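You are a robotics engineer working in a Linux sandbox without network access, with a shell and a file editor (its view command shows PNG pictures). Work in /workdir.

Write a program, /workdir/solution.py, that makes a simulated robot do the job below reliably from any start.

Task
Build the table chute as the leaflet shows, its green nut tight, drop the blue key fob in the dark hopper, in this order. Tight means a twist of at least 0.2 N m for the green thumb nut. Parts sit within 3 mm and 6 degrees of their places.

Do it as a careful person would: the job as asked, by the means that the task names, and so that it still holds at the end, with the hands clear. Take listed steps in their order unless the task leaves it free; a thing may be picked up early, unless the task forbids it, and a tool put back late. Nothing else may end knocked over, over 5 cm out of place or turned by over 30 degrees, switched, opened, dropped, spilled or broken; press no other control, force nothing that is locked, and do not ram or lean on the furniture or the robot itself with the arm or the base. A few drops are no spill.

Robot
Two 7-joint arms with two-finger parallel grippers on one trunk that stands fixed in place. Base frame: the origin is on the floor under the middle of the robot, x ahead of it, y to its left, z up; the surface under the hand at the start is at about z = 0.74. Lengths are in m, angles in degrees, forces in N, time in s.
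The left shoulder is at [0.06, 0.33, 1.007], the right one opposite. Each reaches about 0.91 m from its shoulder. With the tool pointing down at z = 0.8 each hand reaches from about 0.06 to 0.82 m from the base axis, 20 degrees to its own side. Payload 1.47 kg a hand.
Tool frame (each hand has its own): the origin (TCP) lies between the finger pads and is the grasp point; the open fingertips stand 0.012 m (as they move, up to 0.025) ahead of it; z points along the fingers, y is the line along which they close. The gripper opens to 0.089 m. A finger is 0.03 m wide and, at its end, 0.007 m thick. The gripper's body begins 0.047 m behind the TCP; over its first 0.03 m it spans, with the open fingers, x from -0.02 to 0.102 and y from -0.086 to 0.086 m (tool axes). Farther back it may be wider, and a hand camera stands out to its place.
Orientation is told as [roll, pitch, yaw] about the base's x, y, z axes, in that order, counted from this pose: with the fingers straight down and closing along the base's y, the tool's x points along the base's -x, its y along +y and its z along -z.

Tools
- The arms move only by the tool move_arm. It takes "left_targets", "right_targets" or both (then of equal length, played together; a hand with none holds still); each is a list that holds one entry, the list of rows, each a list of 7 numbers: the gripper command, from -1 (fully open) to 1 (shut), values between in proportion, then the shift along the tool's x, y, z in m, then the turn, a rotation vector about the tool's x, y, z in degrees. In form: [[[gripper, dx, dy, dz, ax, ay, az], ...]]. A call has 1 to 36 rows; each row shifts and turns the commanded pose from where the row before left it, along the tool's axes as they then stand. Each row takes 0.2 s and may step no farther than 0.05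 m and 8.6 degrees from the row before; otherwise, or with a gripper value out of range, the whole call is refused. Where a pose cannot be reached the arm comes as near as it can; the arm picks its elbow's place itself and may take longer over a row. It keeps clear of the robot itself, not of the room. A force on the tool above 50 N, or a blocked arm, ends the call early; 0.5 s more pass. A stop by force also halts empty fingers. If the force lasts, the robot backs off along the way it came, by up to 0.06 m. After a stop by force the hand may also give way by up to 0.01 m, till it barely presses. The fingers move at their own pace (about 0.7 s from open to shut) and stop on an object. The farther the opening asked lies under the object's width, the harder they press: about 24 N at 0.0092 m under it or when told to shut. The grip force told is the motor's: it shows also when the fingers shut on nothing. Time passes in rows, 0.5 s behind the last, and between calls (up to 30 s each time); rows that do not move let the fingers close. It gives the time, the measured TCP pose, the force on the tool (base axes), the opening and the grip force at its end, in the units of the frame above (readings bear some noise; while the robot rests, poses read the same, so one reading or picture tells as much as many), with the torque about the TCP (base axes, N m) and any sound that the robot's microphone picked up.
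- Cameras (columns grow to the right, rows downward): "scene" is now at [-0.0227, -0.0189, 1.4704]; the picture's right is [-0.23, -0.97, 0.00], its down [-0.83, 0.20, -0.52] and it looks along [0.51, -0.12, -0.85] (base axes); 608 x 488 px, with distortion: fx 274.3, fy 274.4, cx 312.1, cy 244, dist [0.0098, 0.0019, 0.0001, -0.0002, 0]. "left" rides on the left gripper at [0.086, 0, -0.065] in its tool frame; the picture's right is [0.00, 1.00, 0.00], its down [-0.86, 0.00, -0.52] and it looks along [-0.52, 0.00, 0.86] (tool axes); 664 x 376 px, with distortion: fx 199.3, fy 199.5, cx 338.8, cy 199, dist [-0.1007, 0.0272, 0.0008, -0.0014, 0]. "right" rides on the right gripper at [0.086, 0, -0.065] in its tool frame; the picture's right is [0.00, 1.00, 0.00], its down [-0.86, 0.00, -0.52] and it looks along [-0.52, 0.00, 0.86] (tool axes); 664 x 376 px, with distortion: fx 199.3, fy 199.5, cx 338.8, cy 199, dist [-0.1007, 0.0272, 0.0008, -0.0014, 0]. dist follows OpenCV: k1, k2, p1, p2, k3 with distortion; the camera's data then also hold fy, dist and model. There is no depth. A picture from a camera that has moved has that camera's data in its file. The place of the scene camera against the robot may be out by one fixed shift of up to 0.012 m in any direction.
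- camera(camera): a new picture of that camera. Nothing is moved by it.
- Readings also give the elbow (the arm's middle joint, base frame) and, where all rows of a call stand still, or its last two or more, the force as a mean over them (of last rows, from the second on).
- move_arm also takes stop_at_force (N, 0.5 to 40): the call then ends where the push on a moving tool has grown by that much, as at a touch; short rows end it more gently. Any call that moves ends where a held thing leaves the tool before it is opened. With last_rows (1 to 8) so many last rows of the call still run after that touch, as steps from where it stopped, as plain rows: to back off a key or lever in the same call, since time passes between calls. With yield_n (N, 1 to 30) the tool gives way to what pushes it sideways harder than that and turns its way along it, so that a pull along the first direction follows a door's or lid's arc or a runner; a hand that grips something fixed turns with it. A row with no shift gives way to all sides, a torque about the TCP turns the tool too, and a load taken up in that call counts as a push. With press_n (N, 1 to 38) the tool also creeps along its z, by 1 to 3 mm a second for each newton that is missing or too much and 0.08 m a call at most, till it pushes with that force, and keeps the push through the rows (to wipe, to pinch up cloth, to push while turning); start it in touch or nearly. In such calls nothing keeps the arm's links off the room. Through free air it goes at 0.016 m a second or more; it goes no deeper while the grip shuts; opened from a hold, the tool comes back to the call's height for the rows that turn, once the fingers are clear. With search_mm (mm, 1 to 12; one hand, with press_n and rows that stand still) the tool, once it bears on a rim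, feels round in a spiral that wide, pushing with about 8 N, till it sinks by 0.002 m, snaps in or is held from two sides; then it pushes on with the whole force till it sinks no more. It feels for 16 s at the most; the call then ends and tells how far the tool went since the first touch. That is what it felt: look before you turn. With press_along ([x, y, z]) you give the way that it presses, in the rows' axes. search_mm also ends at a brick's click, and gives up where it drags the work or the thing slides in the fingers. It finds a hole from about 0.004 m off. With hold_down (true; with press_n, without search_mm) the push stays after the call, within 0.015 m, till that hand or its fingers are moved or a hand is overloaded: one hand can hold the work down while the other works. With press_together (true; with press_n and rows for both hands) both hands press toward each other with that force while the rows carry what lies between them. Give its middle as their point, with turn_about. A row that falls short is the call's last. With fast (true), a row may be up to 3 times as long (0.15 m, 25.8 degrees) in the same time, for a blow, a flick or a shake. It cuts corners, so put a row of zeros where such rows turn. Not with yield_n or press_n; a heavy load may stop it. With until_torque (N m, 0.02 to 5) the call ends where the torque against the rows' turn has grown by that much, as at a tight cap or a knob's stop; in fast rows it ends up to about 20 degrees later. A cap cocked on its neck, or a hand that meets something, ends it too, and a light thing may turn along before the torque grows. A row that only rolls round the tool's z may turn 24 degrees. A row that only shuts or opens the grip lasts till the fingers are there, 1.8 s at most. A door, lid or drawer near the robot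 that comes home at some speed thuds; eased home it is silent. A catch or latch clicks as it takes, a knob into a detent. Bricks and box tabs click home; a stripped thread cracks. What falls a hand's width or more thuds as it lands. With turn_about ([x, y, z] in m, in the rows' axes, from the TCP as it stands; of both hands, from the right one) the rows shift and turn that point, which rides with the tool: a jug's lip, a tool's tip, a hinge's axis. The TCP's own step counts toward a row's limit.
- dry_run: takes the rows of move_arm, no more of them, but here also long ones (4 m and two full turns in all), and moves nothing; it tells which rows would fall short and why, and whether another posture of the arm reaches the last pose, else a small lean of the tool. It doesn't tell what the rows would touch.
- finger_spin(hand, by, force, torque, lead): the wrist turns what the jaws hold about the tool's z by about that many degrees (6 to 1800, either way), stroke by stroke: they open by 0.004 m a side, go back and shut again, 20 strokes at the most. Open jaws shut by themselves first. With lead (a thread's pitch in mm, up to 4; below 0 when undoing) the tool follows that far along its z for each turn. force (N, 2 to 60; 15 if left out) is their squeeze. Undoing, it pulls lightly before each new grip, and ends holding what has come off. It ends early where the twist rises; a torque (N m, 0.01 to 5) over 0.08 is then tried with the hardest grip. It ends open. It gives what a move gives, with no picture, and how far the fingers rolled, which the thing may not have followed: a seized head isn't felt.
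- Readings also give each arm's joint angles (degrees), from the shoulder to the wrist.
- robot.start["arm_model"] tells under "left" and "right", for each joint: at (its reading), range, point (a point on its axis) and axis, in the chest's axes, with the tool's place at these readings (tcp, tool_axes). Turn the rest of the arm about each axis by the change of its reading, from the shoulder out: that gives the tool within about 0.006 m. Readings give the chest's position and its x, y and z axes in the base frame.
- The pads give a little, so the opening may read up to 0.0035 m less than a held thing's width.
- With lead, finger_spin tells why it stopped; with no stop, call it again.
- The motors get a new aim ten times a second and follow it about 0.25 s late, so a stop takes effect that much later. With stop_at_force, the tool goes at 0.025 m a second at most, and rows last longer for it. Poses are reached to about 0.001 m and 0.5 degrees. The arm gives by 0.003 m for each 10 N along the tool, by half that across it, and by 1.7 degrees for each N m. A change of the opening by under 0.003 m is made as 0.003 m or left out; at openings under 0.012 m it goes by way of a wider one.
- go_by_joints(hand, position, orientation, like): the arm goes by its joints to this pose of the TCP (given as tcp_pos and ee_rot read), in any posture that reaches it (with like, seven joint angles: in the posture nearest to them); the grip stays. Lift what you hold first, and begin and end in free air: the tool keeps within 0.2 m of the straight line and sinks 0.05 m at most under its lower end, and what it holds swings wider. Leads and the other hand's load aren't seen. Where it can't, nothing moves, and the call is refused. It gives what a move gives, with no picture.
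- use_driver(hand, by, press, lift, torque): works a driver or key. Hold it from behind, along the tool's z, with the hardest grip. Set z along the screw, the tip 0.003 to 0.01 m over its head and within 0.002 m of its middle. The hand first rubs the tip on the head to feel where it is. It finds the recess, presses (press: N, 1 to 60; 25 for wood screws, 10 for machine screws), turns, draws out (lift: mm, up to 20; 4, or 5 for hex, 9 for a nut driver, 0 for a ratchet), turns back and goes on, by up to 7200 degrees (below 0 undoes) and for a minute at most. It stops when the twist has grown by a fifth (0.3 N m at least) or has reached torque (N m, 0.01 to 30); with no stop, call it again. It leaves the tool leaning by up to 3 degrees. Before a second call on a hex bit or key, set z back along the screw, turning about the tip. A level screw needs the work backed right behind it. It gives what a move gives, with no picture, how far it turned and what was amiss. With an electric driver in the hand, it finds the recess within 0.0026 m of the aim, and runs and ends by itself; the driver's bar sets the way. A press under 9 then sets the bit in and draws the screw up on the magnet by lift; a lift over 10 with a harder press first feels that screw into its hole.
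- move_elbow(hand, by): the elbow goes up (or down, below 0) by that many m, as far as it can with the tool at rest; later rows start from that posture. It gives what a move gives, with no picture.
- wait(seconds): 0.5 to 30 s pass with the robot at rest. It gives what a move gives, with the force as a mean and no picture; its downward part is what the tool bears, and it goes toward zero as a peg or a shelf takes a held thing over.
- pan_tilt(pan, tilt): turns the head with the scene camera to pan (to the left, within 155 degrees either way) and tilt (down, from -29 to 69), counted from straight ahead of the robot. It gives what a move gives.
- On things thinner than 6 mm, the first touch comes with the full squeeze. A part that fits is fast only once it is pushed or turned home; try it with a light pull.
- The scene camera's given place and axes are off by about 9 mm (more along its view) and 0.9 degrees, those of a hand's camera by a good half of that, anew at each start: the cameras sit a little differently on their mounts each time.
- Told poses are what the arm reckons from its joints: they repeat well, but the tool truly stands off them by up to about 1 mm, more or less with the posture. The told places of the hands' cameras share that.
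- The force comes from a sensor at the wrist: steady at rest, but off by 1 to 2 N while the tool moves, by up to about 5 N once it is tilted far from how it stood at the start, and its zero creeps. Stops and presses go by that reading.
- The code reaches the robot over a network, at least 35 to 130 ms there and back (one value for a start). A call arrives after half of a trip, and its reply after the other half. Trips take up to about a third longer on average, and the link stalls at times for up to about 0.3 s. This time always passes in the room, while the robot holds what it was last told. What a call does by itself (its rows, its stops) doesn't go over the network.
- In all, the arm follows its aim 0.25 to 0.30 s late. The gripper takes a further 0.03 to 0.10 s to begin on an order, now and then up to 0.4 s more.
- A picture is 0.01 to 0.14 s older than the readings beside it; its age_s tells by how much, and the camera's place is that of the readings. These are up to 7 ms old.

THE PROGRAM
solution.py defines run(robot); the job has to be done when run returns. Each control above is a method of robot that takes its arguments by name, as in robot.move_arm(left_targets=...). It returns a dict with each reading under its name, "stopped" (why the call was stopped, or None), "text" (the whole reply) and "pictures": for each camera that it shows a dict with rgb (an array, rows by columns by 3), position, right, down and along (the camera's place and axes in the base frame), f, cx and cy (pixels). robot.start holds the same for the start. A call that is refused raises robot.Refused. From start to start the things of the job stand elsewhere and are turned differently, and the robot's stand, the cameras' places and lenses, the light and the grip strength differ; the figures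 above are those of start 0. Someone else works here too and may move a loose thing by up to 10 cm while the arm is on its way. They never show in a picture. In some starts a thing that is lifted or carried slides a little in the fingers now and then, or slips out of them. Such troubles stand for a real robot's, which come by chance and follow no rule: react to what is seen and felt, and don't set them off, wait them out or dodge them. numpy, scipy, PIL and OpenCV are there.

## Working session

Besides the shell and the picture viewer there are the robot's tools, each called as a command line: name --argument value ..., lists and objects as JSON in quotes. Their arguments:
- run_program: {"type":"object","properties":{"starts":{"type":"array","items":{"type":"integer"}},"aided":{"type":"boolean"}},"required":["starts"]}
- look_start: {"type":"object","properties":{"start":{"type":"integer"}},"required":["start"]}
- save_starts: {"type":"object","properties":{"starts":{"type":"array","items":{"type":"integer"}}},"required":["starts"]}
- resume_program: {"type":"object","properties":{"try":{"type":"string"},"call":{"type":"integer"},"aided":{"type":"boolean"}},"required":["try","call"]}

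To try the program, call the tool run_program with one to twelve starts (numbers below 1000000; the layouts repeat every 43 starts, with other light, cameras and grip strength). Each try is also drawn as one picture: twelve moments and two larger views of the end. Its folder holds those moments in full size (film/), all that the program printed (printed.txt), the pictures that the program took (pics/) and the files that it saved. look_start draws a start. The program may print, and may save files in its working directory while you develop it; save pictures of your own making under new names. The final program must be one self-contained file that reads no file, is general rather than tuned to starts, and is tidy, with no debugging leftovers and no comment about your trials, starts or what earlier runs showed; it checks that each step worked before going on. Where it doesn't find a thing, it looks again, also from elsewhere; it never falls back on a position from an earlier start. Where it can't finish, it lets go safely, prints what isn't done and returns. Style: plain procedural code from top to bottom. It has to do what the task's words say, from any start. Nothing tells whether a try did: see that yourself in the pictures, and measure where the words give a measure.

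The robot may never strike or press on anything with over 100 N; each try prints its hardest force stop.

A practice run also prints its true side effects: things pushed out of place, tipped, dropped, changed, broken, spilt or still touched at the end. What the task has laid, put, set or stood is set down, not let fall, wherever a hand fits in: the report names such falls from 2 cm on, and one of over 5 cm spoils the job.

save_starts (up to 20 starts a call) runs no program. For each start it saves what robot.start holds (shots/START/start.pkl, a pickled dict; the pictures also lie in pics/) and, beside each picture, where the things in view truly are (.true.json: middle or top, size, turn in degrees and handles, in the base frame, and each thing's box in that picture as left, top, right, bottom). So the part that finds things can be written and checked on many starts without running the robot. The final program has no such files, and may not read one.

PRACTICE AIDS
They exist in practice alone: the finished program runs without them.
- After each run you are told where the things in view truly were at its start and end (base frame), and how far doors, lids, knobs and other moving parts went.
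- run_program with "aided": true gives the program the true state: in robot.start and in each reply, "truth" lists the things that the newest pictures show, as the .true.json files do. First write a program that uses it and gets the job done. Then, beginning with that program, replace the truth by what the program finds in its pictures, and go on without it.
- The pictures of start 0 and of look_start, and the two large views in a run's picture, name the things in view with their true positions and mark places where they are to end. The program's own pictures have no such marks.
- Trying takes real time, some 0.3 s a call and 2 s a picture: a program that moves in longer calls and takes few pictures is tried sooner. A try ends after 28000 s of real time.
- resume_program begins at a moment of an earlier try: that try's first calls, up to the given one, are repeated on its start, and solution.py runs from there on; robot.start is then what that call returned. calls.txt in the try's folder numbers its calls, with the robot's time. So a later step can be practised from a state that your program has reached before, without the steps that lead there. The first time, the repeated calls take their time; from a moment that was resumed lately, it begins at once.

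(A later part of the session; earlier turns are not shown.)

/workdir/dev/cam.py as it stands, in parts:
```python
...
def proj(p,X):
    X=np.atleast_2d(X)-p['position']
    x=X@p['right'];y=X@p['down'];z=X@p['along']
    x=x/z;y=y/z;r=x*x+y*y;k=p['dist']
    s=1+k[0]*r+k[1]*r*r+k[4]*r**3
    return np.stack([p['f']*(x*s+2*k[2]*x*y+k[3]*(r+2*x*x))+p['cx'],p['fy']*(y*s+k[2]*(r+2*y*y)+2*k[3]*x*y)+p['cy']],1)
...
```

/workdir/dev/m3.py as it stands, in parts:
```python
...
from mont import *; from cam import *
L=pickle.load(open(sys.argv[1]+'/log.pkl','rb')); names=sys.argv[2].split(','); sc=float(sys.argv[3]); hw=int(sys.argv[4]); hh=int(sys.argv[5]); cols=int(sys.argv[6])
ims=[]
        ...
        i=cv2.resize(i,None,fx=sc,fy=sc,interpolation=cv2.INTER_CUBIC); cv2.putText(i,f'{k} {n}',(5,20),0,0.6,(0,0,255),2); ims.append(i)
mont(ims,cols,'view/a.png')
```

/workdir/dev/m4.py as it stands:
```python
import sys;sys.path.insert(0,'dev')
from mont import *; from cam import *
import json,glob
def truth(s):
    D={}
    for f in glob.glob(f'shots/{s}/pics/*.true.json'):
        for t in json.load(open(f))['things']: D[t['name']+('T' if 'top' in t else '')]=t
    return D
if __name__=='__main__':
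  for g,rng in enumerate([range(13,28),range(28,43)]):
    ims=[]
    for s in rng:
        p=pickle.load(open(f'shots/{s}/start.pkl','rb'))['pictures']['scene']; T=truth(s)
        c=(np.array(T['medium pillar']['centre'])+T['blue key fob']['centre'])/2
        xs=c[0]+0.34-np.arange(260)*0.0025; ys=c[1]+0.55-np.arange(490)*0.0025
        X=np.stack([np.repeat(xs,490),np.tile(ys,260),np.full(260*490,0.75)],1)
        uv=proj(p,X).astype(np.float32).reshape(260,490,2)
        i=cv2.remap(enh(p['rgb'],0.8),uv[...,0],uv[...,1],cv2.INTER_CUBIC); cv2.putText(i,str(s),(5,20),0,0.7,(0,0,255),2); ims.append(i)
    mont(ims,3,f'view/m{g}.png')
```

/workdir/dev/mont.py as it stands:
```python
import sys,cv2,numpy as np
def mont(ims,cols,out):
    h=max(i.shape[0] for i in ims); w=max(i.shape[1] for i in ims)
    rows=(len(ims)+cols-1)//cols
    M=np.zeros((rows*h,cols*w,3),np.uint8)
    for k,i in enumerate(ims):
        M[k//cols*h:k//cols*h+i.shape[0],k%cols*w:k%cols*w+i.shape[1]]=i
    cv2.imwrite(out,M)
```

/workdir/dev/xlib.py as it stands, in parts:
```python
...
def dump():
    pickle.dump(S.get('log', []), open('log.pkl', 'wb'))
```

```bash
mkdir -p /workdir/src; cd /workdir; cat > src/a_head.py <<'E'
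"""Builds the table chute from its leaflet, tightens its nut and drops the key fob in its hopper.

Every thing is a small solid model. The hand cameras fit these models to the edges in their
pictures, a planner picks grips that the arms reach without touching anything else, and each
part is felt home and then looked at before the next one is fetched.
"""
import cv2
import numpy as np
from scipy.spatial import ConvexHull
from scipy.spatial.transform import Rotation

MM = 0.001
UP = np.array([0.0, 0.0, 1.0])
FINGERS_DOWN = np.diag([-1.0, 1.0, -1.0])
HANDS = ("left", "right")


# ---------------------------------------------------------------- poses (4 x 4 matrices)

def pose_of(place=(0, 0, 0), axes=None):
    pose = np.eye(4)
    pose[:3, 3] = place
    if axes is not None:
        pose[:3, :3] = axes
    return pose


def shift(x=0.0, y=0.0, z=0.0):
    return pose_of((x, y, z))


def turn(axis, degrees):
    c, s = np.cos(np.radians(degrees)), np.sin(np.radians(degrees))
    i, j = {"x": (1, 2), "y": (2, 0), "z": (0, 1)}[axis]
    pose = np.eye(4)
    pose[i, i], pose[i, j], pose[j, i], pose[j, j] = c, -s, s, c
    return pose


def inverse(pose):
    return pose_of(-pose[:3, :3].T @ pose[:3, 3], pose[:3, :3].T)


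def carry(pose, points):
    return points @ pose[:3, :3].T + pose[:3, 3]


def raised(pose, height):
    return shift(z=height) @ pose


def from_step(step):
    """The pose for a shift (m) followed by a rotation vector (rad)."""
    return pose_of(step[:3], cv2.Rodrigues(np.array(step[3:6], float))[0])


def to_step(pose):
    return np.r_[pose[:3, 3], Rotation.from_matrix(pose[:3, :3]).as_rotvec()]


def apart(a, b):
    """Distance (m) and angle (degrees) between two poses."""
    step = to_step(inverse(a) @ b)
    return np.linalg.norm(step[:3]), np.degrees(np.linalg.norm(step[3:]))


def heading(pose):
    return np.degrees(np.arctan2(pose[1, 0], pose[0, 0]))


def unit(vectors):
    return vectors / np.maximum(np.linalg.norm(vectors, axis=-1, keepdims=True), 1e-12)


E
cat > src/b_solid.py <<'E'
# ---------------------------------------------------------------- solids: unions of convex pieces

def box(x0, x1, y0, y1, z0, z1):
    return np.array([(x, y, z) for x in (x0, x1) for y in (y0, y1) for z in (z0, z1)], float)


def upright(outline, z0, z1):
    return np.array([(x, y, z) for z in (z0, z1) for x, y in outline], float)


def sideways(profile, y0, y1):
    return np.array([(x, y, z) for y in (y0, y1) for x, z in profile], float)


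def circle(radius, count, x=0.0, y=0.0):
    angles = np.arange(count) * 2 * np.pi / count
    return np.c_[x + radius * np.cos(angles), y + radius * np.sin(angles)]


def cut_corners(x0, x1, y0, y1, cut):
    return [(x0 + cut, y0), (x1 - cut, y0), (x1, y0 + cut), (x1, y1 - cut),
            (x1 - cut, y1), (x0 + cut, y1), (x0, y1 - cut), (x0, y0 + cut)]


def walls(x, y, levels):
    """Four walls round (x, y). A level is (z, inner half x, inner half y, outer half x, outer half y)."""
    corners = [(1, 1), (-1, 1), (-1, -1), (1, -1), (1, 1)]
    return [np.array([(x + sx * level[k], y + sy * level[k + 1], level[0])
                      for sx, sy in corners[side:side + 2] for level in levels for k in (1, 3)])
            for side in range(4)]


def convex_piece(corners):
    """The planes of a convex piece, and its edges as (corner, corner, plane, plane)."""
    hull = ConvexHull(corners)
    planes, face_of = [], []
    for plane in hull.equations:
        same = [k for k, known in enumerate(planes) if plane[:3] @ known[:3] > 0.99995]
        if not same:
            planes.append(plane)
        face_of.append(same[0] if same else len(planes) - 1)
    edges = []
    for k, triangle in enumerate(hull.simplices):
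        for corner, other in enumerate(hull.neighbors[k]):
            if other > k and face_of[other] != face_of[k]:
                edges.append((*np.delete(triangle, corner), face_of[k], face_of[other]))
    return np.array(planes), edges


def depth_in(model, points):
    """How far each point lies outside the solid (below 0: inside)."""
    heights = points @ model["planes"][:, :3].T + model["planes"][:, 3]
    return np.maximum.reduceat(heights, model["first"], axis=1).min(axis=1)


def solid(pieces, spacing=2.0):
    """A model from convex pieces given in mm, with sample points along the edges that show."""
    pieces = [piece * MM for piece in pieces]
    hulls = [convex_piece(piece) for piece in pieces]
    corners = np.vstack(pieces)
    middle = (corners.min(axis=0) + corners.max(axis=0)) / 2
    model = {"corners": corners, "middle": middle, "radius": np.linalg.norm(corners - middle, axis=1).max(),
             "planes": np.vstack([planes for planes, _ in hulls]),
             "first": np.cumsum([0] + [len(planes) for planes, _ in hulls[:-1]])}
    rows = []
    for piece, (planes, edges) in zip(pieces, hulls):
        for a, b, left, right in edges:
            length = np.linalg.norm(piece[b] - piece[a])
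            count = int(round(length / (spacing * MM)))
            for share in (np.arange(count) + 0.5) / max(count, 1):
                rows.append(np.r_[piece[a] + share * (piece[b] - piece[a]), (piece[b] - piece[a]) / length,
                                  planes[left, :3], planes[right, :3]])
    points, along, left, right = np.split(np.array(rows), 4, axis=1)
    shows, seam = np.zeros((2, len(points)), bool)
    for face, other in ((left, right), (right, left)):
        inward = 0.3 * MM * unit(face * np.sum(face * other, axis=1, keepdims=True) - other)
        above = 0.05 * MM * face
        bare = depth_in(model, points + inward + above) > 0
        flush = (depth_in(model, points - inward + above) > 0) & (depth_in(model, points - inward - above) < 0)
        shows |= bare
        seam |= bare & flush
    keep = np.flatnonzero(shows & ~seam)
    keep = keep[np.sort(np.unique(np.round(points[keep] / (0.2 * MM)), axis=0, return_index=True)[1])]
    model.update(points=points[keep], along=along[keep], left=left[keep], right=right[keep])
    return model


def hidden_by(model, eye, points):
    """Which points the solid hides from the eye; both are given in the solid's frame."""
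    start = model["planes"][:, :3] @ eye + model["planes"][:, 3] + 0.1 * MM
    slope = (points - eye) @ model["planes"][:, :3].T
    slope[np.abs(slope) < 1e-12] = 1e-12
    reach = -start / slope
    enter = np.maximum.reduceat(np.where(slope < 0, reach, 0.0), model["first"], axis=1)
    leave = np.minimum.reduceat(np.where(slope > 0, reach, 1.0), model["first"], axis=1)
    return (enter < leave).any(axis=1)


def edges_seen(model, eye):
    """The edge samples that an eye in the solid's frame sees, and which of them are outlines."""
    sight = unit(eye - model["points"])
    left, right = np.sum(sight * model["left"], axis=1), np.sum(sight * model["right"], axis=1)
    outline = left * right < 0
    crease = (np.minimum(left, right) > 0.12) & (np.sum(model["left"] * model["right"], axis=1) < 0.85)
    index = np.flatnonzero(outline | crease)
    index = index[~hidden_by(model, eye, model["points"][index])]
    return index, outline[index]


E
cat > dev/shape.py <<'E'
"""dev: joint fit of shape parameters, poses and camera mounts"""
import sys;sys.path.insert(0,'dev')
import numpy as np,cv2,pickle
exec(open('src/a_head.py').read()); exec(open('src/b_solid.py').read())
from mont import mont
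from scipy.ndimage import map_coordinates
np.set_printoptions(precision=2,suppress=True,linewidth=170)
def load(d,tag):
    V=[]
    for k,(n,c,r) in enumerate(pickle.load(open(d+'/log.pkl','rb'))):
        p=r['pictures'][c]
        A=np.stack([p['right'],p['down'],p['along']],1); u,_,vt=np.linalg.svd(A)
        V.append(dict(k=k,name=n,cam=tag+c,told=pose_of(p['position'],u@vt),p=p,img=cv2.GaussianBlur(p['rgb'].astype(np.float32),(0,0),0.6),run=tag))
    return V
def project(v,X,lens=(0,0,0,0)):
    p=v['p'];z=np.maximum(X[:,2],1e-3);x=X[:,0]/z;y=X[:,1]/z;r=np.minimum(x*x+y*y,9);k=p['dist']
    s=1+(k[0]+lens[3])*r+k[1]*r*r
    return np.stack([p['f']*(1+lens[0])*(x*s+2*k[2]*x*y+k[3]*(r+2*x*x))+p['cx']+lens[1],p['fy']*(1+lens[0])*(y*s+k[2]*(r+2*y*y)+2*k[3]*x*y)+p['cy']+lens[2]],1)
def anchors(pieces,m):
    """each sample as a blend of two corners"""
    off=0;E=[]
    for pc in pieces:
        for a,b,_,_ in convex_piece(pc*MM)[1]: E.append((off+a,off+b))
        off+=len(pc)
    E=np.array(E);C=m['corners'];A=C[E[:,0]];D=C[E[:,1]]-A
    out=[]
    for p in m['points']:
        t=np.clip(np.sum((p-A)*D,1)/np.sum(D*D,1),0,1);k=np.argmin(np.linalg.norm(A+t[:,None]*D-p,axis=1));out.append((E[k,0],E[k,1],t[k]))
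    o=np.array(out);return o[:,0].astype(int),o[:,1].astype(int),o[:,2:]
def measure(v,uv,n,R,gmin=2.0):
    s=np.arange(-R-1.5,R+1.51,0.5)
    t=np.c_[-n[:,1],n[:,0]]
    prof=0
    for o in (-1,0,1):
        P=(uv[:,None]+o*t[:,None]+s[None,:,None]*n[:,None]).astype(np.float32)
        prof=prof+cv2.remap(v['img'],P[...,0],P[...,1],cv2.INTER_CUBIC,borderMode=cv2.BORDER_REPLICATE)/3
    g=np.sqrt(np.mean((prof[:,2:]-prof[:,:-2])**2,2)); s=s[1:-1]
    pk=(g[:,1:-1]>=g[:,:-2])&(g[:,1:-1]>g[:,2:])&(g[:,1:-1]>gmin)
    sc=np.where(pk,g[:,1:-1]**0.5*np.exp(-0.5*(s[1:-1]/(0.6*R))**2),0)
    j=sc.argmax(1)+1;i=np.arange(len(j));a,b,c=g[i,j-1],g[i,j],g[i,j+1]
    d=s[j]+0.25*(a-c)/np.minimum(a-2*b+c,-1e-6)
    return d,np.where(sc.max(1)>0,b/(b+8),0)
SELF=None
def selfmask(uv):
    u=np.abs(uv[:,0]-339);v=uv[:,1]
    return ((v>218)&(u>60)&(u<100+(v-218)*0.9))|(v>325)
class Fit:
    def __init__(s,shapes,P,views):
        s.shapes=shapes;s.P=P;s.views=views;s.obj=[]
    def add(s,shape,run,key,posefn): s.obj.append((shape,run,key,posefn))
    def eye(s,v,P):
        c=v['cam'];g=lambda k:P.get(c+k,0.)
        e=v['told']@from_step([g('.x')*MM,g('.y')*MM,g('.z')*MM,*np.radians([g('.a'),g('.b'),g('.c')])])
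        c='v%s%d'%(v['run'],v['k'])
        return e@from_step([g('.x')*MM,g('.y')*MM,g('.z')*MM,0,0,0])
    def lens(s,v,P): return [P.get(v['cam']+k,0)*m for k,m in (('.f',.01),('.u',1),('.v',1),('.k',.01))]
    def build(s):
        s.M={};s.A={}
        for n in set(o[0] for o in s.obj):
            pcs=s.shapes[n](s.P);s.M[n]=solid(pcs,2.0);s.A[n]=anchors(pcs,s.M[n])
    def vis(s,v,oi,maxd=9):
        shape,run,key,pf=s.obj[oi];m=s.M[shape];T=pf(s.P);E=s.eye(v,s.P);C=inverse(E)@T
        if run!=v['run'] or np.linalg.norm(carry(C,m['middle']))-m['radius']>maxd: return None
        idx,ol=edges_seen(m,inverse(C)[:3,3]);X=carry(C,m['points'][idx])
        uv=project(v,X,s.lens(v,s.P));H,W=v['img'].shape[:2]
        ok=(X[:,2]>0.03)&(uv[:,0]>6)&(uv[:,0]<W-6)&(uv[:,1]>6)&(uv[:,1]<H-6)&(np.linalg.norm(X,axis=1)<maxd)
        if 'scene' not in v['cam'] and not key.startswith('hand'): ok&=~selfmask(uv)
        for oj,o in enumerate(s.obj):
            if oj!=oi and o[1]==run and ok.any():
                Ti=inverse(o[3](s.P)); ok[ok]=~hidden_by(s.M[o[0]],carry(Ti,E[:3,3]),carry(Ti@T,m['points'][idx[ok]]))
        idx=idx[ok];uv=uv[ok]
        if len(idx)<5: return None
        t=project(v,carry(C,m['points'][idx]+1e-4*m['along'][idx]),s.lens(v,s.P))-uv;t=unit(t)
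        return idx,uv,np.c_[-t[:,1],t[:,0]],ol[ok]
    def step(s,free,R,use=None,maxd=0.3):
        s.build();obs=[]
        for v in s.views:
            for oi,o in enumerate(s.obj):
                if use and not use(v,o[2]): continue
                r=s.vis(v,oi,maxd)
                if r is None: continue
                idx,uv,n,ol=r;d,w=measure(v,uv,n,R);obs.append((v,oi,idx,uv+d[:,None]*n,n,w))
        def res(P):
            C={n:np.vstack(s.shapes[n](P))*MM for n in s.M};out=[];E={}
            for v,oi,idx,q,n,w in obs:
                sh=s.obj[oi][0];a,b,t=s.A[sh];X=C[sh][a[idx]]*(1-t[idx])+C[sh][b[idx]]*t[idx]
                if id(v) not in E: E[id(v)]=inverse(s.eye(v,P))
                out.append(np.sum((project(v,carry(E[id(v)]@s.obj[oi][3](P),X),s.lens(v,P))-q)*n,1))
            return np.concatenate(out)
        keys=list(free)
        for k in keys: s.P.setdefault(k,0.)
        if not hasattr(s,'P0'): s.P0={}
        for k in keys: s.P0.setdefault(k,s.P[k])
        r0=res(s.P);J=np.stack([(res({**s.P,k:s.P[k]+0.01})-r0)/0.01 for k in keys],1);w0=np.concatenate([o[5] for o in obs])
        pr=np.array([1/free[k]**2 for k in keys]);x0=np.array([s.P[k]-s.P0[k] for k in keys]);x=np.zeros(len(keys))
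        for _ in range(6):
            r=r0+J@x;w=w0/(1+(r/(0.25*R))**2)**2
            H=J.T@(J*w[:,None])+np.diag(pr);x=-np.linalg.solve(H,J.T@(w*r0)+pr*x0)
        for k,d in zip(keys,x): s.P[k]+=d
        s.sd=dict(zip(keys,np.sqrt(np.diag(np.linalg.inv(H)))))
        print('R',R,'n',len(r),'med',np.median(np.abs(r[w0>0.3])).round(3))
    def show(s,pre):
        print(pre,' '.join('%s=%.2f'%(k[len(pre):],x) for k,x in s.P.items() if k.startswith(pre)))
    def draw(s,items,cols=4,size=360,out='view/a.png'):
        s.build();ims=[]
        for run,k,key,half in items:
            v=[v for v in s.views if v['k']==k and v['run']==run][0];pts=[];c=(339,199)
            for oi,o in enumerate(s.obj):
                r=s.vis(v,oi)
                if r is None: continue
                pts.append(r[1])
                if o[2]==key: c=(r[1].min(0)+r[1].max(0))/2
            if not isinstance(key,str): c=key
            z=size/(2*half);A=np.array([[-z,0,size/2+z*c[0]],[0,-z,size/2+z*c[1]]])
            if 'scene' in v['cam']: A=np.array([[z,0,size/2-z*c[0]],[0,z,size/2-z*c[1]]])
            im=cv2.warpAffine((255*(v['p']['rgb'][:,:,::-1]/255.)**0.6).astype(np.uint8),A,(size,size),flags=cv2.INTER_CUBIC)
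            for q in (np.vstack(pts) if pts else []): cv2.circle(im,tuple(int(x*16) for x in A@np.r_[q,1]),14,(0,0,255),-1,cv2.LINE_AA,4)
            cv2.putText(im,'%s%d'%(run,k),(3,15),0,0.5,(255,0,0),2);ims.append(im)
        mont(ims,cols,out)
def flat(key,x,y,yaw,z=740):
    return lambda P:shift((x+P.get(key+'.x',0))*MM,(y+P.get(key+'.y',0))*MM,(z+P.get(key+'.z',0))*MM)@turn('z',yaw+P.get(key+'.w',0))
def cams(c,lens=False):
    d={c+k:6 for k in ('.x','.y','.z')};d.update({c+k:0.7 for k in ('.a','.b','.c')})
    if lens: d.update({c+'.f':1,c+'.u':2,c+'.v':2,c+'.k':1})
    return d
def xyw(k,s=1,a=1): return {k+'.x':s,k+'.y':s,k+'.w':a}
E
cat > dev/shapes.py <<'E'
from shape import *
P0={}
def par(pre,**k):
    for a,b in k.items(): P0[pre+'/'+a]=float(b)
    return lambda P:type('o',(),{a:P[pre+'/'+a] for a in k})
def slide(name,**k):
    g=par(name,**k)
    def f(P):
        p=g(P);L=p.L;W=p.W
        prof=[(-L,0),(L,0),(L,p.h4),(L/2,p.h3),(0,p.h2),(-L/2,p.h1),(-L,p.h0)]
        return [sideways(prof,W-p.t,W),sideways(prof,-W,p.t-W),sideways([(-L,0),(L,0),(L,p.f1),(-L,p.f0)],p.t-W,W-p.t)]
    return f
gh=par('high',L=34,W=28,t=3,h=83,r=25,f0=48,f1=12)
def high(P):
    p=gh(P);L=p.L;W=p.W
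    prof=[(-L,0),(L,0)]+[(L-p.r+p.r*np.cos(a),p.h-p.r+p.r*np.sin(a)) for a in np.linspace(0,np.pi/2,6)]+[(-L,p.h)]
    return [sideways(prof,W-p.t,W),sideways(prof,-W,p.t-W),sideways([(p.t-L,0),(L,0),(L,p.f1),(p.t-L,p.f0)],p.t-W,W-p.t),box(-L,p.t-L,p.t-W,W-p.t,0,p.h)]
gp=par('pil',W=10,g=3,c=5)
def bar(P,z0,z1,x=0,y=0):
    p=gp(P);W=p.W;g=p.g
    return [box(x+sx*g,x+sx*W,y+sy*g,y+sy*W,z0,z1) for sx in (1,-1) for sy in (1,-1)]+[box(x-p.c,x+p.c,y-p.c,y+p.c,z0,z1)]
def pillar(h): return lambda P:bar(P,0,h)
gb=par('pb',L=90,W=30,t=6,h=22,i=11.5,o=14,d=60)
def pboard(P):
    p=gb(P)
    return [upright(cut_corners(-p.L,p.L,-p.W,p.W,3),0,p.t)]+sum([walls(k*p.d,0,[(z,p.i,p.i,p.o,p.o) for z in (p.t,p.h)]) for k in (-1,0,1)],[])
gl=par('pl',x0=-80,x1=80,y0=-100,y1=235,t=8,h=24,i=11.5,o=14,s0=76,s1=144,s2=212,mx=82,my=212,ex=105,e0=187,mh=235,tw=7,th=247,sr=3,sh=260,
  gx=-49,gy=144,gi=31,gj=3,go=34,gp=6,gh=16,uy=-88,ui=21,uj=5,uo=24,up=8,uh=24)
def plate(P):
    p=gl(P)
    o=[upright(cut_corners(p.x0,p.x1,p.y0,p.y1,3),0,p.t),box(p.x1,p.ex,p.e0,2*p.my-p.e0,0,p.t)]
    for y in (p.s0,p.s1,p.s2): o+=walls(0,y,[(z,p.i,p.i,p.o,p.o) for z in (p.t,p.h)])
    o+=walls(p.gx,p.gy,[(z,p.gj,p.gi,p.gp,p.go) for z in (p.t,p.gh)])+walls(0,p.uy,[(z,p.ui,p.uj,p.uo,p.up) for z in (p.t,p.uh)])
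    o+=bar(P,p.t,p.mh,p.mx,p.my)+[box(p.mx-p.tw,p.mx+p.tw,p.my-p.tw,p.my+p.tw,p.mh,p.th),upright(circle(p.sr,8,p.mx,p.my),p.th,p.sh)]
    return o
gq=par('hop',i0=24,o0=27,z1=14,i1=38.5,o1=41.5,h=44,aw=14,al=98,ah=12,hy=82,hw=8)
def hopper(P):
    p=gq(P)
    return walls(0,0,[(z,p.i0,p.i0,p.o0,p.o0) for z in (0,p.z1)])+walls(0,0,[(p.z1,p.i0,p.i0,p.o0,p.o0),(p.h,p.i1,p.i1,p.o1,p.o1)])+[
      box(-p.aw,p.aw,p.o0,p.hy-p.hw,0,p.ah),box(-p.aw,p.aw,p.hy+p.hw,p.al,0,p.ah),box(-p.aw,-p.hw,p.hy-p.hw,p.hy+p.hw,0,p.ah),box(p.hw,p.aw,p.hy-p.hw,p.hy+p.hw,0,p.ah)]
gn=par('nut',r=13.2,h=14)
def nut(P): p=gn(P);return [upright(circle(p.r,24),0,p.h)]
gg=par('gd',w=20,t=4,z1=38,z2=56,W=29,z3=90,y3=18,T=3,c=5)
def guard(P):
    p=gg(P);t=p.t
    lv=lambda z,w,y0,y1:[(s*w,y,z) for s in (1,-1) for y in (y0,y1)]
    k=1-p.c/(p.z3-p.z2);yc=p.y3*k;zc=p.z3-p.c
    return [box(-p.w,p.w,-t,t,0,p.z1),np.array(lv(p.z1,p.w,-t,t)+lv(p.z2,p.W,-t,t)),np.array(lv(p.z2,p.W,-t,t)+lv(zc,p.W,-yc-t,-yc+t)+lv(p.z3,p.W-p.c,-p.y3-t,-p.y3+t))]
gr=par('pr',L=110,W=36,t=6,h=22,i=21,j=5,o=24,p=8,x=0,sx=68,si=31,sj=3,so=34,sp=6,sh=14,fx=-75,fi=23,fj=4,fo=26,fp=7,fh=12)
def prboard(P):
    p=gr(P)
    return [upright(cut_corners(-p.L,p.L,-p.W,p.W,3),0,p.t)]+walls(p.x,0,[(z,p.i,p.j,p.o,p.p) for z in (p.t,p.h)])+walls(p.sx,0,[(z,p.si,p.sj,p.so,p.sp) for z in (p.t,p.sh)])+walls(p.fx,0,[(z,p.fi,p.fj,p.fo,p.fp) for z in (p.t,p.fh)])
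gs=par('sg',L=30,t=2.3,h=34)
def sign(P): p=gs(P);return [box(-p.L,p.L,-p.t,p.t,0,p.h)]
gf=par('fb',L=22,t=3,h=19,c=4)
def fob(P): p=gf(P);return [sideways(cut_corners(-p.L,p.L,0,p.h,p.c),-p.t,p.t)]
SH=dict(low=slide('low',L=32.5,W=28,t=3,h0=68,h1=64,h2=58,h3=50,h4=40,f0=40,f1=14),med=slide('med',L=32.5,W=28,t=3,h0=75,h1=70,h2=63,h3=53,h4=40,f0=45,f1=14),high=high,
  p66=pillar(66),p102=pillar(102),p145=pillar(145),pb=pboard,pl=plate,hop=hopper,nut=nut,gd=guard,pr=prboard,sg=sign,fb=fob)
E
cat > dev/f1.py <<'E'
import sys;sys.path.insert(0,'dev')
from shapes import *
def make(P):
    F=Fit(SH,P,load('runs/005_start2','A')[1:])
    for sh,key,a in [('low','Alow',(455,99,-97)),('med','Amed',(364,187,-88)),('high','Ahigh',(317,-4,5)),('p66','Ap66',(713,242,147)),('p102','Ap102',(544,244,-97,746)),('p145','Ap145',(551,304,-97,746)),
      ('pb','Apb',(544,244,-97)),('pl','Apl',(490,-216,0)),('hop','Ahop',(537,-406,-108)),('nut','Anut',(544,-516,0)),('pr','Apr',(323,-298,-95)),('sg','Asg',(317,-366,-95,746)),('fb','Afb',(329,-224,-95,746))]:
        F.add(sh,'A',key,flat(key,*a))
    g=flat('Agd',408,-414,87,745)
    F.add('gd','A','Agd',lambda P:g(P)@turn('z',-90)@turn('z',0)@turn('y',81+P.get('Agd.t',0))@turn('z',90)@shift(0,0,0)@turn('z',0)@shift(0,0.008,-0.045))
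    return F
if __name__=='__main__':
    F=make(dict(P0))
    F.draw([('A',1,'Ahigh',60),('A',3,'Ahigh',60),('A',6,'Amed',60),('A',12,'Alow',60),('A',15,'Ap102',80),('A',19,(339,180),40),('A',26,'Apl',110),('A',23,(339,199),80),('A',27,'Ahop',90),('A',34,'Agd',70),('A',39,'Apr',140),('A',41,(339,199),90)])
E
python3 dev/f1.py
```

```text
(no output)
```

View /workdir/view/a.png

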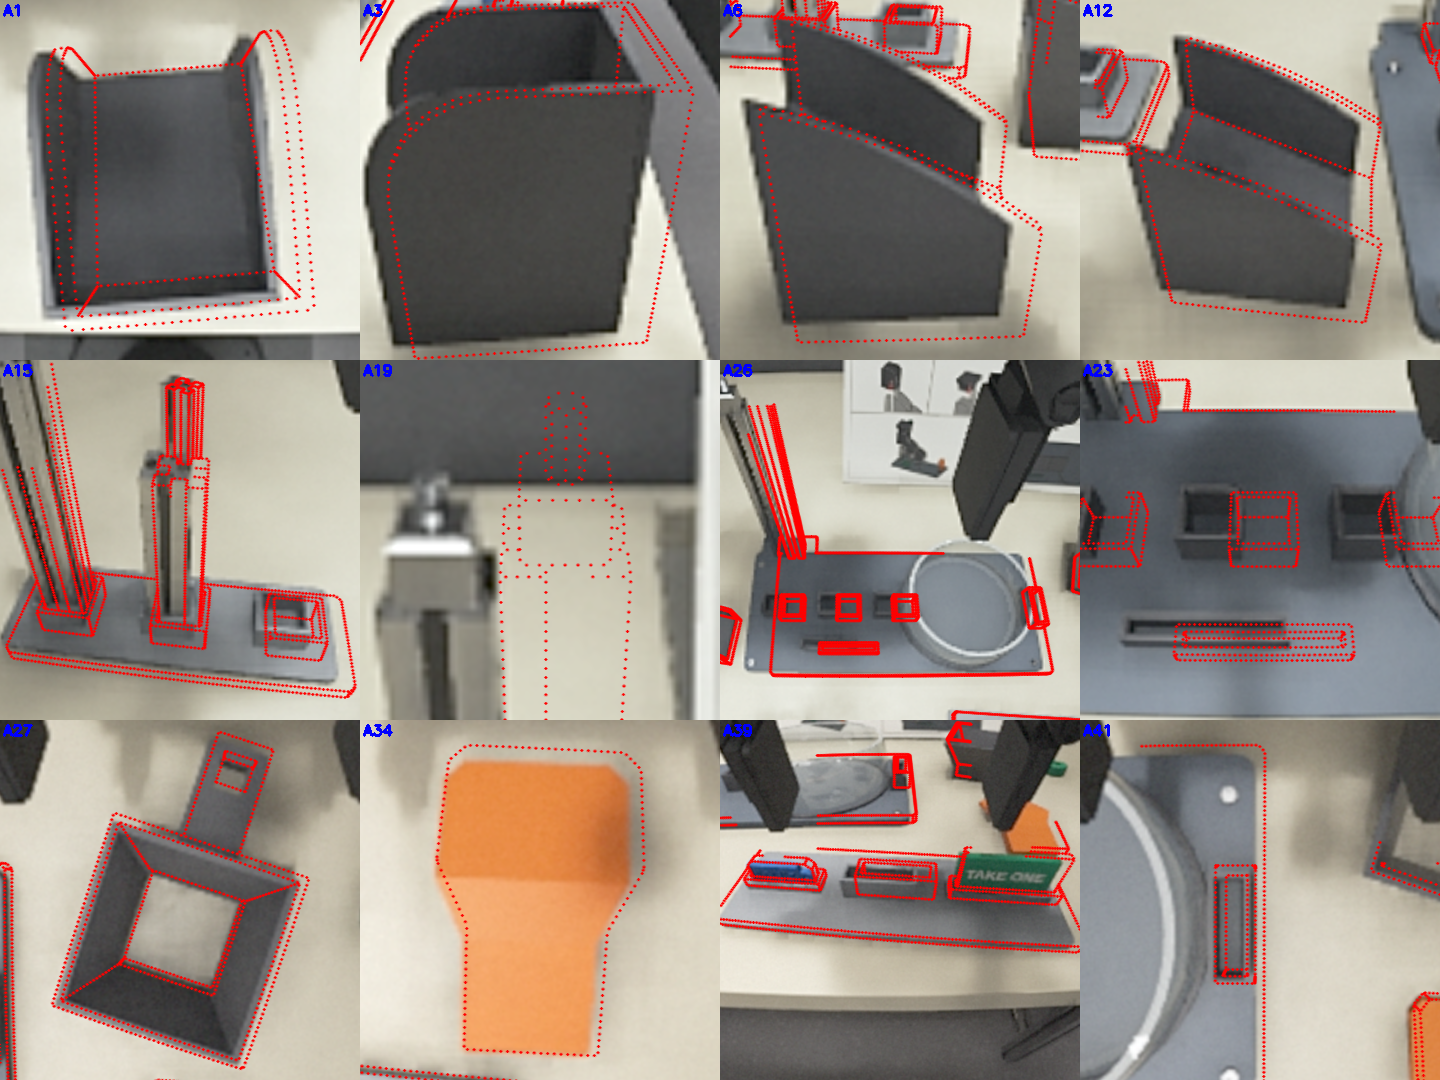

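```bash
cd /workdir; cat > dev/f2.py <<'E'
import sys;sys.path.insert(0,'dev')
from f1 import *
P=dict(P0);P.update({'pl/s0':90,'pl/s1':158,'pl/s2':226,'pl/my':226,'pl/y1':258,'pl/gy':158,'pl/e0':201,'pl/mh':224,'pl/th':236,'pl/sh':246})
F=make(P)
free={**cams('Aleft'),**cams('Aright')}
u=lambda v,k:k in('Alow','Amed','Ahigh','Ahop','Anut','Apb','Ap102','Asg','Afb')
for R in (12,8,5,3): F.step(free,R,u)
F.show('Aleft');F.show('Aright')
for k in P0:
    if k.split('/')[0] in('low','med','high','hop','nut'): free[k]=2
for k in ('Alow','Amed','Ahigh','Ahop','Anut'): free.update(xyw(k,.5,.5))
for R in (4,3,2): F.step(free,R,u)
for k in P0: free[k]=3
for k in ('Apl','Apb','Apr','Ap66','Ap102','Ap145','Asg','Afb','Agd'): free.update(xyw(k,.5,.5))
free.update({'Agd.z':2,'Agd.t':1,'Agd.x':5})
for R in (6,4,3,2,2): F.step(free,R)
for k in ('Aleft','Aright','low/','med/','high/','hop/','nut/','pil/','pb/','pl/','gd/','pr/','sg/','fb/','Agd','Apl'): F.show(k)
pickle.dump(F.P,open('dev/P2.pkl','wb'))
F.draw([('A',1,'Ahigh',60),('A',3,'Ahigh',60),('A',6,'Amed',60),('A',12,'Alow',60),('A',15,'Ap102',80),('A',19,(360,180),30),('A',26,'Apl',110),('A',23,(339,199),80),('A',27,'Ahop',90),('A',37,'Agd',70),('A',39,'Apr',140),('A',41,(339,199),90)])
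E
time python3 dev/f2.py
```

```text
R 12 n 27347 med 1.834
R 8 n 27561 med 1.115
R 5 n 27579 med 0.879
R 3 n 27554 med 0.753
Aleft .x=-5.50 .y=0.18 .z=-4.08 .a=0.71 .b=-0.09 .c=-0.13
Aright .x=-0.96 .y=1.36 .z=-6.18 .a=-0.09 .b=-0.32 .c=0.28
R 4 n 27550 med 0.604
R 3 n 27824 med 0.513
R 2 n 27723 med 0.476
R 6 n 54603 med 0.642
R 4 n 54702 med 0.518
R 3 n 54290 med 0.484
R 2 n 54056 med 0.447
R 2 n 53354 med 0.443
Aleft .x=-5.20 .y=-0.08 .z=-4.87 .a=0.41 .b=-0.02 .c=0.03
Aright .x=-1.09 .y=0.66 .z=-6.04 .a=-0.22 .b=-0.19 .c=0.36
low/ L=32.72 W=27.53 t=1.47 h0=69.88 h1=65.44 h2=58.76 h3=49.45 h4=37.50 f0=39.70 f1=7.51
med/ L=32.59 W=27.69 t=0.12 h0=75.98 h1=69.91 h2=61.28 h3=50.29 h4=37.46 f0=46.79 f1=7.85
high/ L=34.75 W=27.74 t=2.46 h=82.79 r=22.02 f0=55.92 f1=1.86
hop/ i0=24.14 o0=27.70 z1=14.50 i1=37.83 o1=41.39 h=44.05 aw=15.87 al=97.50 ah=14.17 hy=81.86 hw=7.28
nut/ r=13.53 h=13.03
pil/ W=9.76 g=2.31 c=4.12
pb/ L=89.97 W=29.60 t=6.63 h=21.86 i=11.50 o=14.32 d=60.15
pl/ x0=-80.18 x1=80.09 y0=-97.97 y1=261.80 t=7.64 h=26.56 i=10.83 o=13.40 s0=92.49 s1=161.15 s2=228.11 mx=79.18 my=227.92 ex=103.98 e0=199.66 mh=225.82 tw=6.60 th=238.54 sr=2.53 sh=248.01 gx=-50.76 gy=160.79 gi=31.45 gj=2.54 go=31.69 gp=5.41 gh=18.22 uy=-88.19 ui=20.92 uj=5.27 uo=23.37 up=7.29 uh=25.12
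gd/ w=20.06 t=2.53 z1=35.32 z2=54.26 W=28.88 z3=90.39 y3=16.93 T=3.00 c=6.01
pr/ L=109.69 W=36.01 t=5.69 h=21.20 i=20.25 j=5.72 o=24.29 p=8.64 x=0.27 sx=67.69 si=31.05 sj=4.08 so=33.48 sp=6.17 sh=13.94 fx=-74.92 fi=23.80 fj=4.12 fo=26.31 fp=6.52 fh=11.49
sg/ L=29.92 t=2.29 h=33.40
fb/ L=22.82 t=2.73 h=18.49 c=0.93
Agd .x=-1.18 .y=0.58 .w=0.14 .z=-0.17 .t=1.11
Apl .x=-0.09 .y=0.47 .w=-0.34
real	0m34.662s
user	0m43.824s
sys	0m0.859s
```

View /workdir/view/a.png

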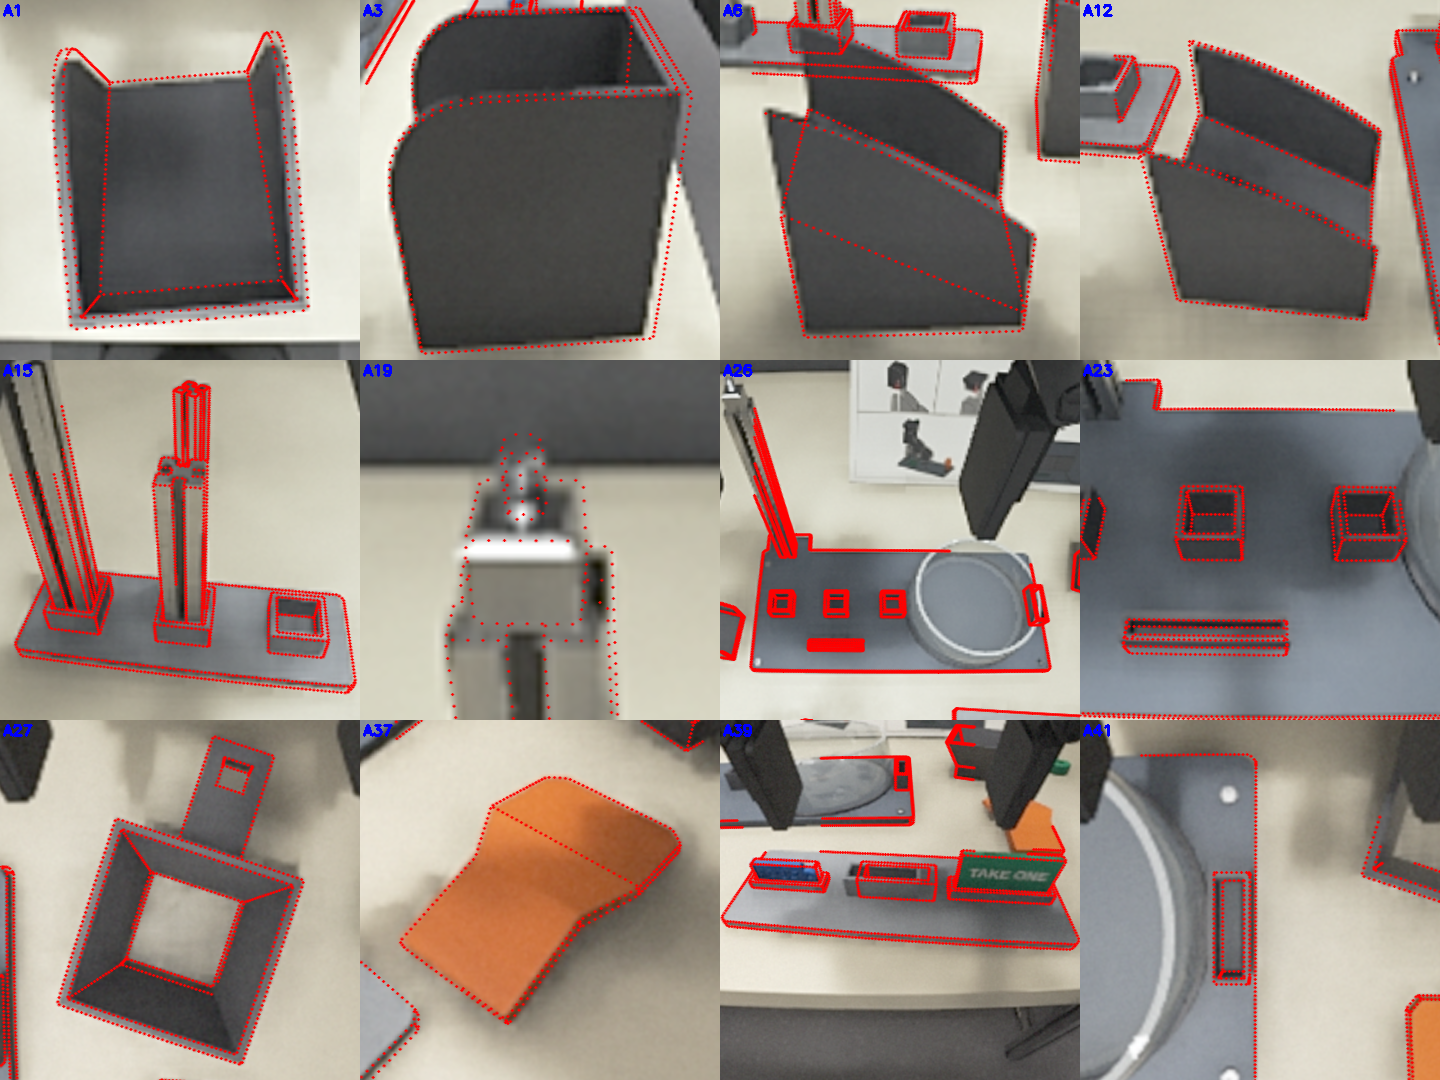

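```bash
cd /workdir; cat > src/c_arm.py <<'E'
# ---------------------------------------------------------------- the arms' geometry

def spins(axis, angles):
    """Rotation matrices about y or z for an array of angles (rad)."""
    c, s = np.cos(angles), np.sin(angles)
    out = np.zeros(np.shape(angles) + (3, 3))
    i, j, k = (2, 0, 1) if axis == "y" else (0, 1, 2)
    out[..., i, i], out[..., i, j], out[..., j, i], out[..., j, j], out[..., k, k] = c, -s, s, c, 1.0
    return out


def arm_geometry(start, hand):
    """The arm's joints and tool at zero joint angles, counted from its shoulder."""
    told = start["arm_model"][hand]
    moved, points, axes = np.eye(4), [], []
    for angle, point, axis in zip(told["at"], np.array(told["point"]), unit(np.array(told["axis"]))):
        points.append(carry(moved, point))
        axes.append(moved[:3, :3] @ axis)
        moved = moved @ shift(*point) @ from_step(np.r_[0, 0, 0, -np.radians(angle) * axis]) @ shift(*-point)
    in_plane = np.array([1.0, 0.0, 1.0])
    return {"shoulder": points[0] + start["chest position"], "signs": np.sign(np.sum(axes, axis=1)),
            "elbow": (points[3] - points[0]) * in_plane, "forearm": (points[5] - points[3]) * in_plane,
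            "reach": (carry(moved, np.array(told["tcp"])) - points[5]) * in_plane,
            "tool": np.round(moved[:3, :3] @ np.array(told["tool_axes"]).T), "range": np.array(told["range"])}


def arm_poses(arm, joints):
    """Tool poses, elbows and wrists for rows of joint angles."""
    a = np.radians(np.atleast_2d(joints)) * arm["signs"]
    upper = spins("z", a[:, 0]) @ spins("y", a[:, 1]) @ spins("z", a[:, 2])
    fore = upper @ spins("y", a[:, 3])
    palm = fore @ spins("z", a[:, 4]) @ spins("y", a[:, 5])
    elbows = arm["shoulder"] + upper @ arm["elbow"]
    wrists = elbows + fore @ arm["forearm"]
    tools = np.tile(np.eye(4), (len(a), 1, 1))
    tools[:, :3, :3] = palm @ spins("z", a[:, 6]) @ arm["tool"]
    tools[:, :3, 3] = wrists + palm @ arm["reach"]
    return tools, elbows, wrists


def all_postures(arm, tool):
    """Joint angles that reach the tool pose, solved in closed form for each angle of the last joint."""
    last = np.radians(np.arange(-170.0, 171.0, 2.0))
    palm = tool[:3, :3] @ arm["tool"].T @ spins("z", -last)
    wrist = tool[:3, 3] - palm @ arm["reach"] - arm["shoulder"]
    upper, fore = arm["elbow"], arm["forearm"]
    bend = (np.sum(wrist ** 2, axis=1) - upper @ upper - fore @ fore) / (2 * np.linalg.norm(upper) * np.linalg.norm(fore))
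    fourth = np.arccos(np.clip(bend, -1, 1)) + np.arctan2(upper[0], upper[2]) - np.arctan2(fore[0], fore[2])
    in_fore = spins("y", -fourth) @ upper + fore
    in_palm = np.einsum("nji,nj->ni", palm, wrist)
    sine = -in_palm[:, 1] / in_fore[:, 0]
    ok = (np.abs(bend) < 0.985) & (np.abs(sine) < 1)
    last, palm, fourth, in_fore, in_palm, sine = last[ok], palm[ok], fourth[ok], in_fore[ok], in_palm[ok], sine[ok]
    found = []
    for fifth in (np.arcsin(sine), np.pi - np.arcsin(sine)):
        sixth = np.arctan2(in_fore[:, 0] * np.cos(fifth), in_fore[:, 2]) - np.arctan2(in_palm[:, 0], in_palm[:, 2])
        top = palm @ spins("y", -sixth) @ spins("z", -fifth) @ spins("y", -fourth)
        for way in (1, -1):
            found.append(np.c_[np.arctan2(way * top[:, 1, 2], way * top[:, 0, 2]),
                               way * np.arccos(np.clip(top[:, 2, 2], -1, 1)),
                               np.arctan2(way * top[:, 2, 1], -way * top[:, 2, 0]), fourth, fifth, sixth, last])
    joints = (np.degrees(np.vstack(found)) * arm["signs"] + 180) % 360 - 180
    return joints[((joints > arm["range"][:, 0] + 5) & (joints < arm["range"][:, 1] - 5)).all(axis=1)]


def posture_costs(arm, joints):
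    """Low for an arm with its elbow up, away from the trunk, from its stops and from full stretch."""
    _, elbows, wrists = arm_poses(arm, joints)
    slack = np.minimum(joints - arm["range"][:, 0], arm["range"][:, 1] - joints)
    cost = np.sum(np.maximum(30 - slack, 0) ** 2, axis=1) / 250
    cost += (joints[:, 2] / 60) ** 2 + (joints[:, 4] / 50) ** 2 + (joints[:, 0] / 150) ** 2
    cost += (np.maximum(50 - joints[:, 3], 0) / 12) ** 2
    cost += (np.maximum(1.12 - elbows[:, 2], 0) / 0.03) ** 2 + (np.maximum(0.9 - wrists[:, 2], 0) / 0.03) ** 2
    return cost + (np.maximum(0.22 - np.linalg.norm(elbows[:, :2], axis=1), 0) / 0.02) ** 2


def best_posture(arm, tool, near=None):
    """The easiest joint angles for a tool pose and their cost, or (None, inf)."""
    joints = all_postures(arm, tool)
    if not len(joints):
        return None, np.inf
    cost = posture_costs(arm, joints)
    if near is not None:
        cost = cost + np.sum(((joints - near) / 60) ** 2, axis=1)
    best = np.argmin(cost)
    return (joints[best], cost[best]) if cost[best] < 12 else (None, np.inf)


E
cat > dev/k1.py <<'E'
import pickle,time
for f in 'a_head c_arm'.split(): exec(open(f'src/{f}.py').read())
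np.set_printoptions(precision=3,suppress=True,linewidth=170)
st=pickle.load(open('shots/34/start.pkl','rb'))
A={h:arm_geometry(st,h) for h in HANDS}
for h in HANDS:
    T=arm_poses(A[h],st[h+'_joint angles'])[0][0];print(T[:3,3],st[h+'_tcp_pos'],st[h+'_joint angles'])
    t=time.time();q,c=best_posture(A[h],T);print(q,c,time.time()-t,apart(arm_poses(A[h],q)[0][0],T))
for z in (0.78,0.9,1.0,1.1,1.15):
    for tilt in (0,15,30):
        r=[x for x in np.arange(0.1,1.1,0.005) if best_posture(A['left'],shift(x,0.33,z)@turn('y',-tilt)@turn('z',90)@pose_of(axes=FINGERS_DOWN))[0] is not None]
        print(z,tilt,round(min(r)-.06,3),round(max(r)-.06,3),end=' | ')
    print()
E
python3 dev/k1.py; python3 -c "
import sys;sys.path.insert(0,'dev')
from m4 import *
print([(n,t.get('centre',t.get('top')),t['yaw']) for n,t in truth(34).items()])
p=pickle.load(open('shots/34/start.pkl','rb'))['pictures']['scene']
T=truth(34);c=(np.array(T['medium pillar']['centre'])+T['blue key fob']['centre'])/2
print('mid socket',c[0]+0.34-(643-520)*.0025,c[1]+.55-238*.0025)"
```

```text
[0.37  0.128 1.143] [0.37, 0.1279, 1.1429] [55.9, -20.1, -17.6, 107.0, -6.0, 92.3, -140.9]
[  36.644  -18.95    -2.787  107.084   -0.943   91.924 -146.   ] 0.06619335453163315 0.0007433891296386719 (np.float64(2.482534153247273e-16), np.float64(3.632319846174245e-14))
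[ 0.362 -0.148  1.198] [0.3625, -0.1482, 1.1978] [70.7, -22.2, -28.0, 97.1, -10.5, 102.5, -137.9]
[  35.094  -18.7     -2.964   97.386   -0.997  101.274 -148.   ] 0.09357491498054402 0.0005636215209960938 (np.float64(2.7194799110210365e-16), np.float64(2.4660630993851005e-14))
0.78 0 0.1 0.72 | 0.78 15 0.165 0.78 | 0.78 30 0.24 0.83 | 
0.9 0 0.09 0.705 | 0.9 15 0.12 0.77 | 0.9 30 0.165 0.83 | 
1.0 0 0.05 0.675 | 1.0 15 0.115 0.745 | 1.0 30 0.04 0.81 | 
1.1 0 0.04 0.625 | 1.1 15 0.04 0.7 | 1.1 30 0.04 0.775 | 
1.15 0 0.04 0.59 | 1.15 15 0.04 0.67 | 1.15 30 0.04 0.75 | 
[('short pillar', [0.344, 0.214, 0.773], -31.0), ('low slide section', [0.436, 0.249, 0.774], -105.0), ('medium pillar', [0.642, 0.383, 0.797], -114.0), ('medium slide section', [0.328, 0.337, 0.777], -60.0), ('tall pillar', [0.667, 0.438, 0.818], -114.0), ('high-walled slide section', [0.62, 0.181, 0.781], 21.0), ('dark hopper', [0.489, -0.244, 0.762], 89.0), ('green sign', [0.35, -0.358, 0.763], -80.0), ('orange dish guard', [0.459, -0.381, 0.745], -26.0), ('green thumb nut', [0.537, -0.471, 0.747], 89.0), ('blue key fob', [0.325, -0.217, 0.755], -80.0), ('dark hopperT', [0.517, -0.245, 0.754], 89.0), ('clear dish', [0.361, 0.076, 0.769], 77.0)]
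mid socket 0.5160000000000001 0.038000000000000034
```

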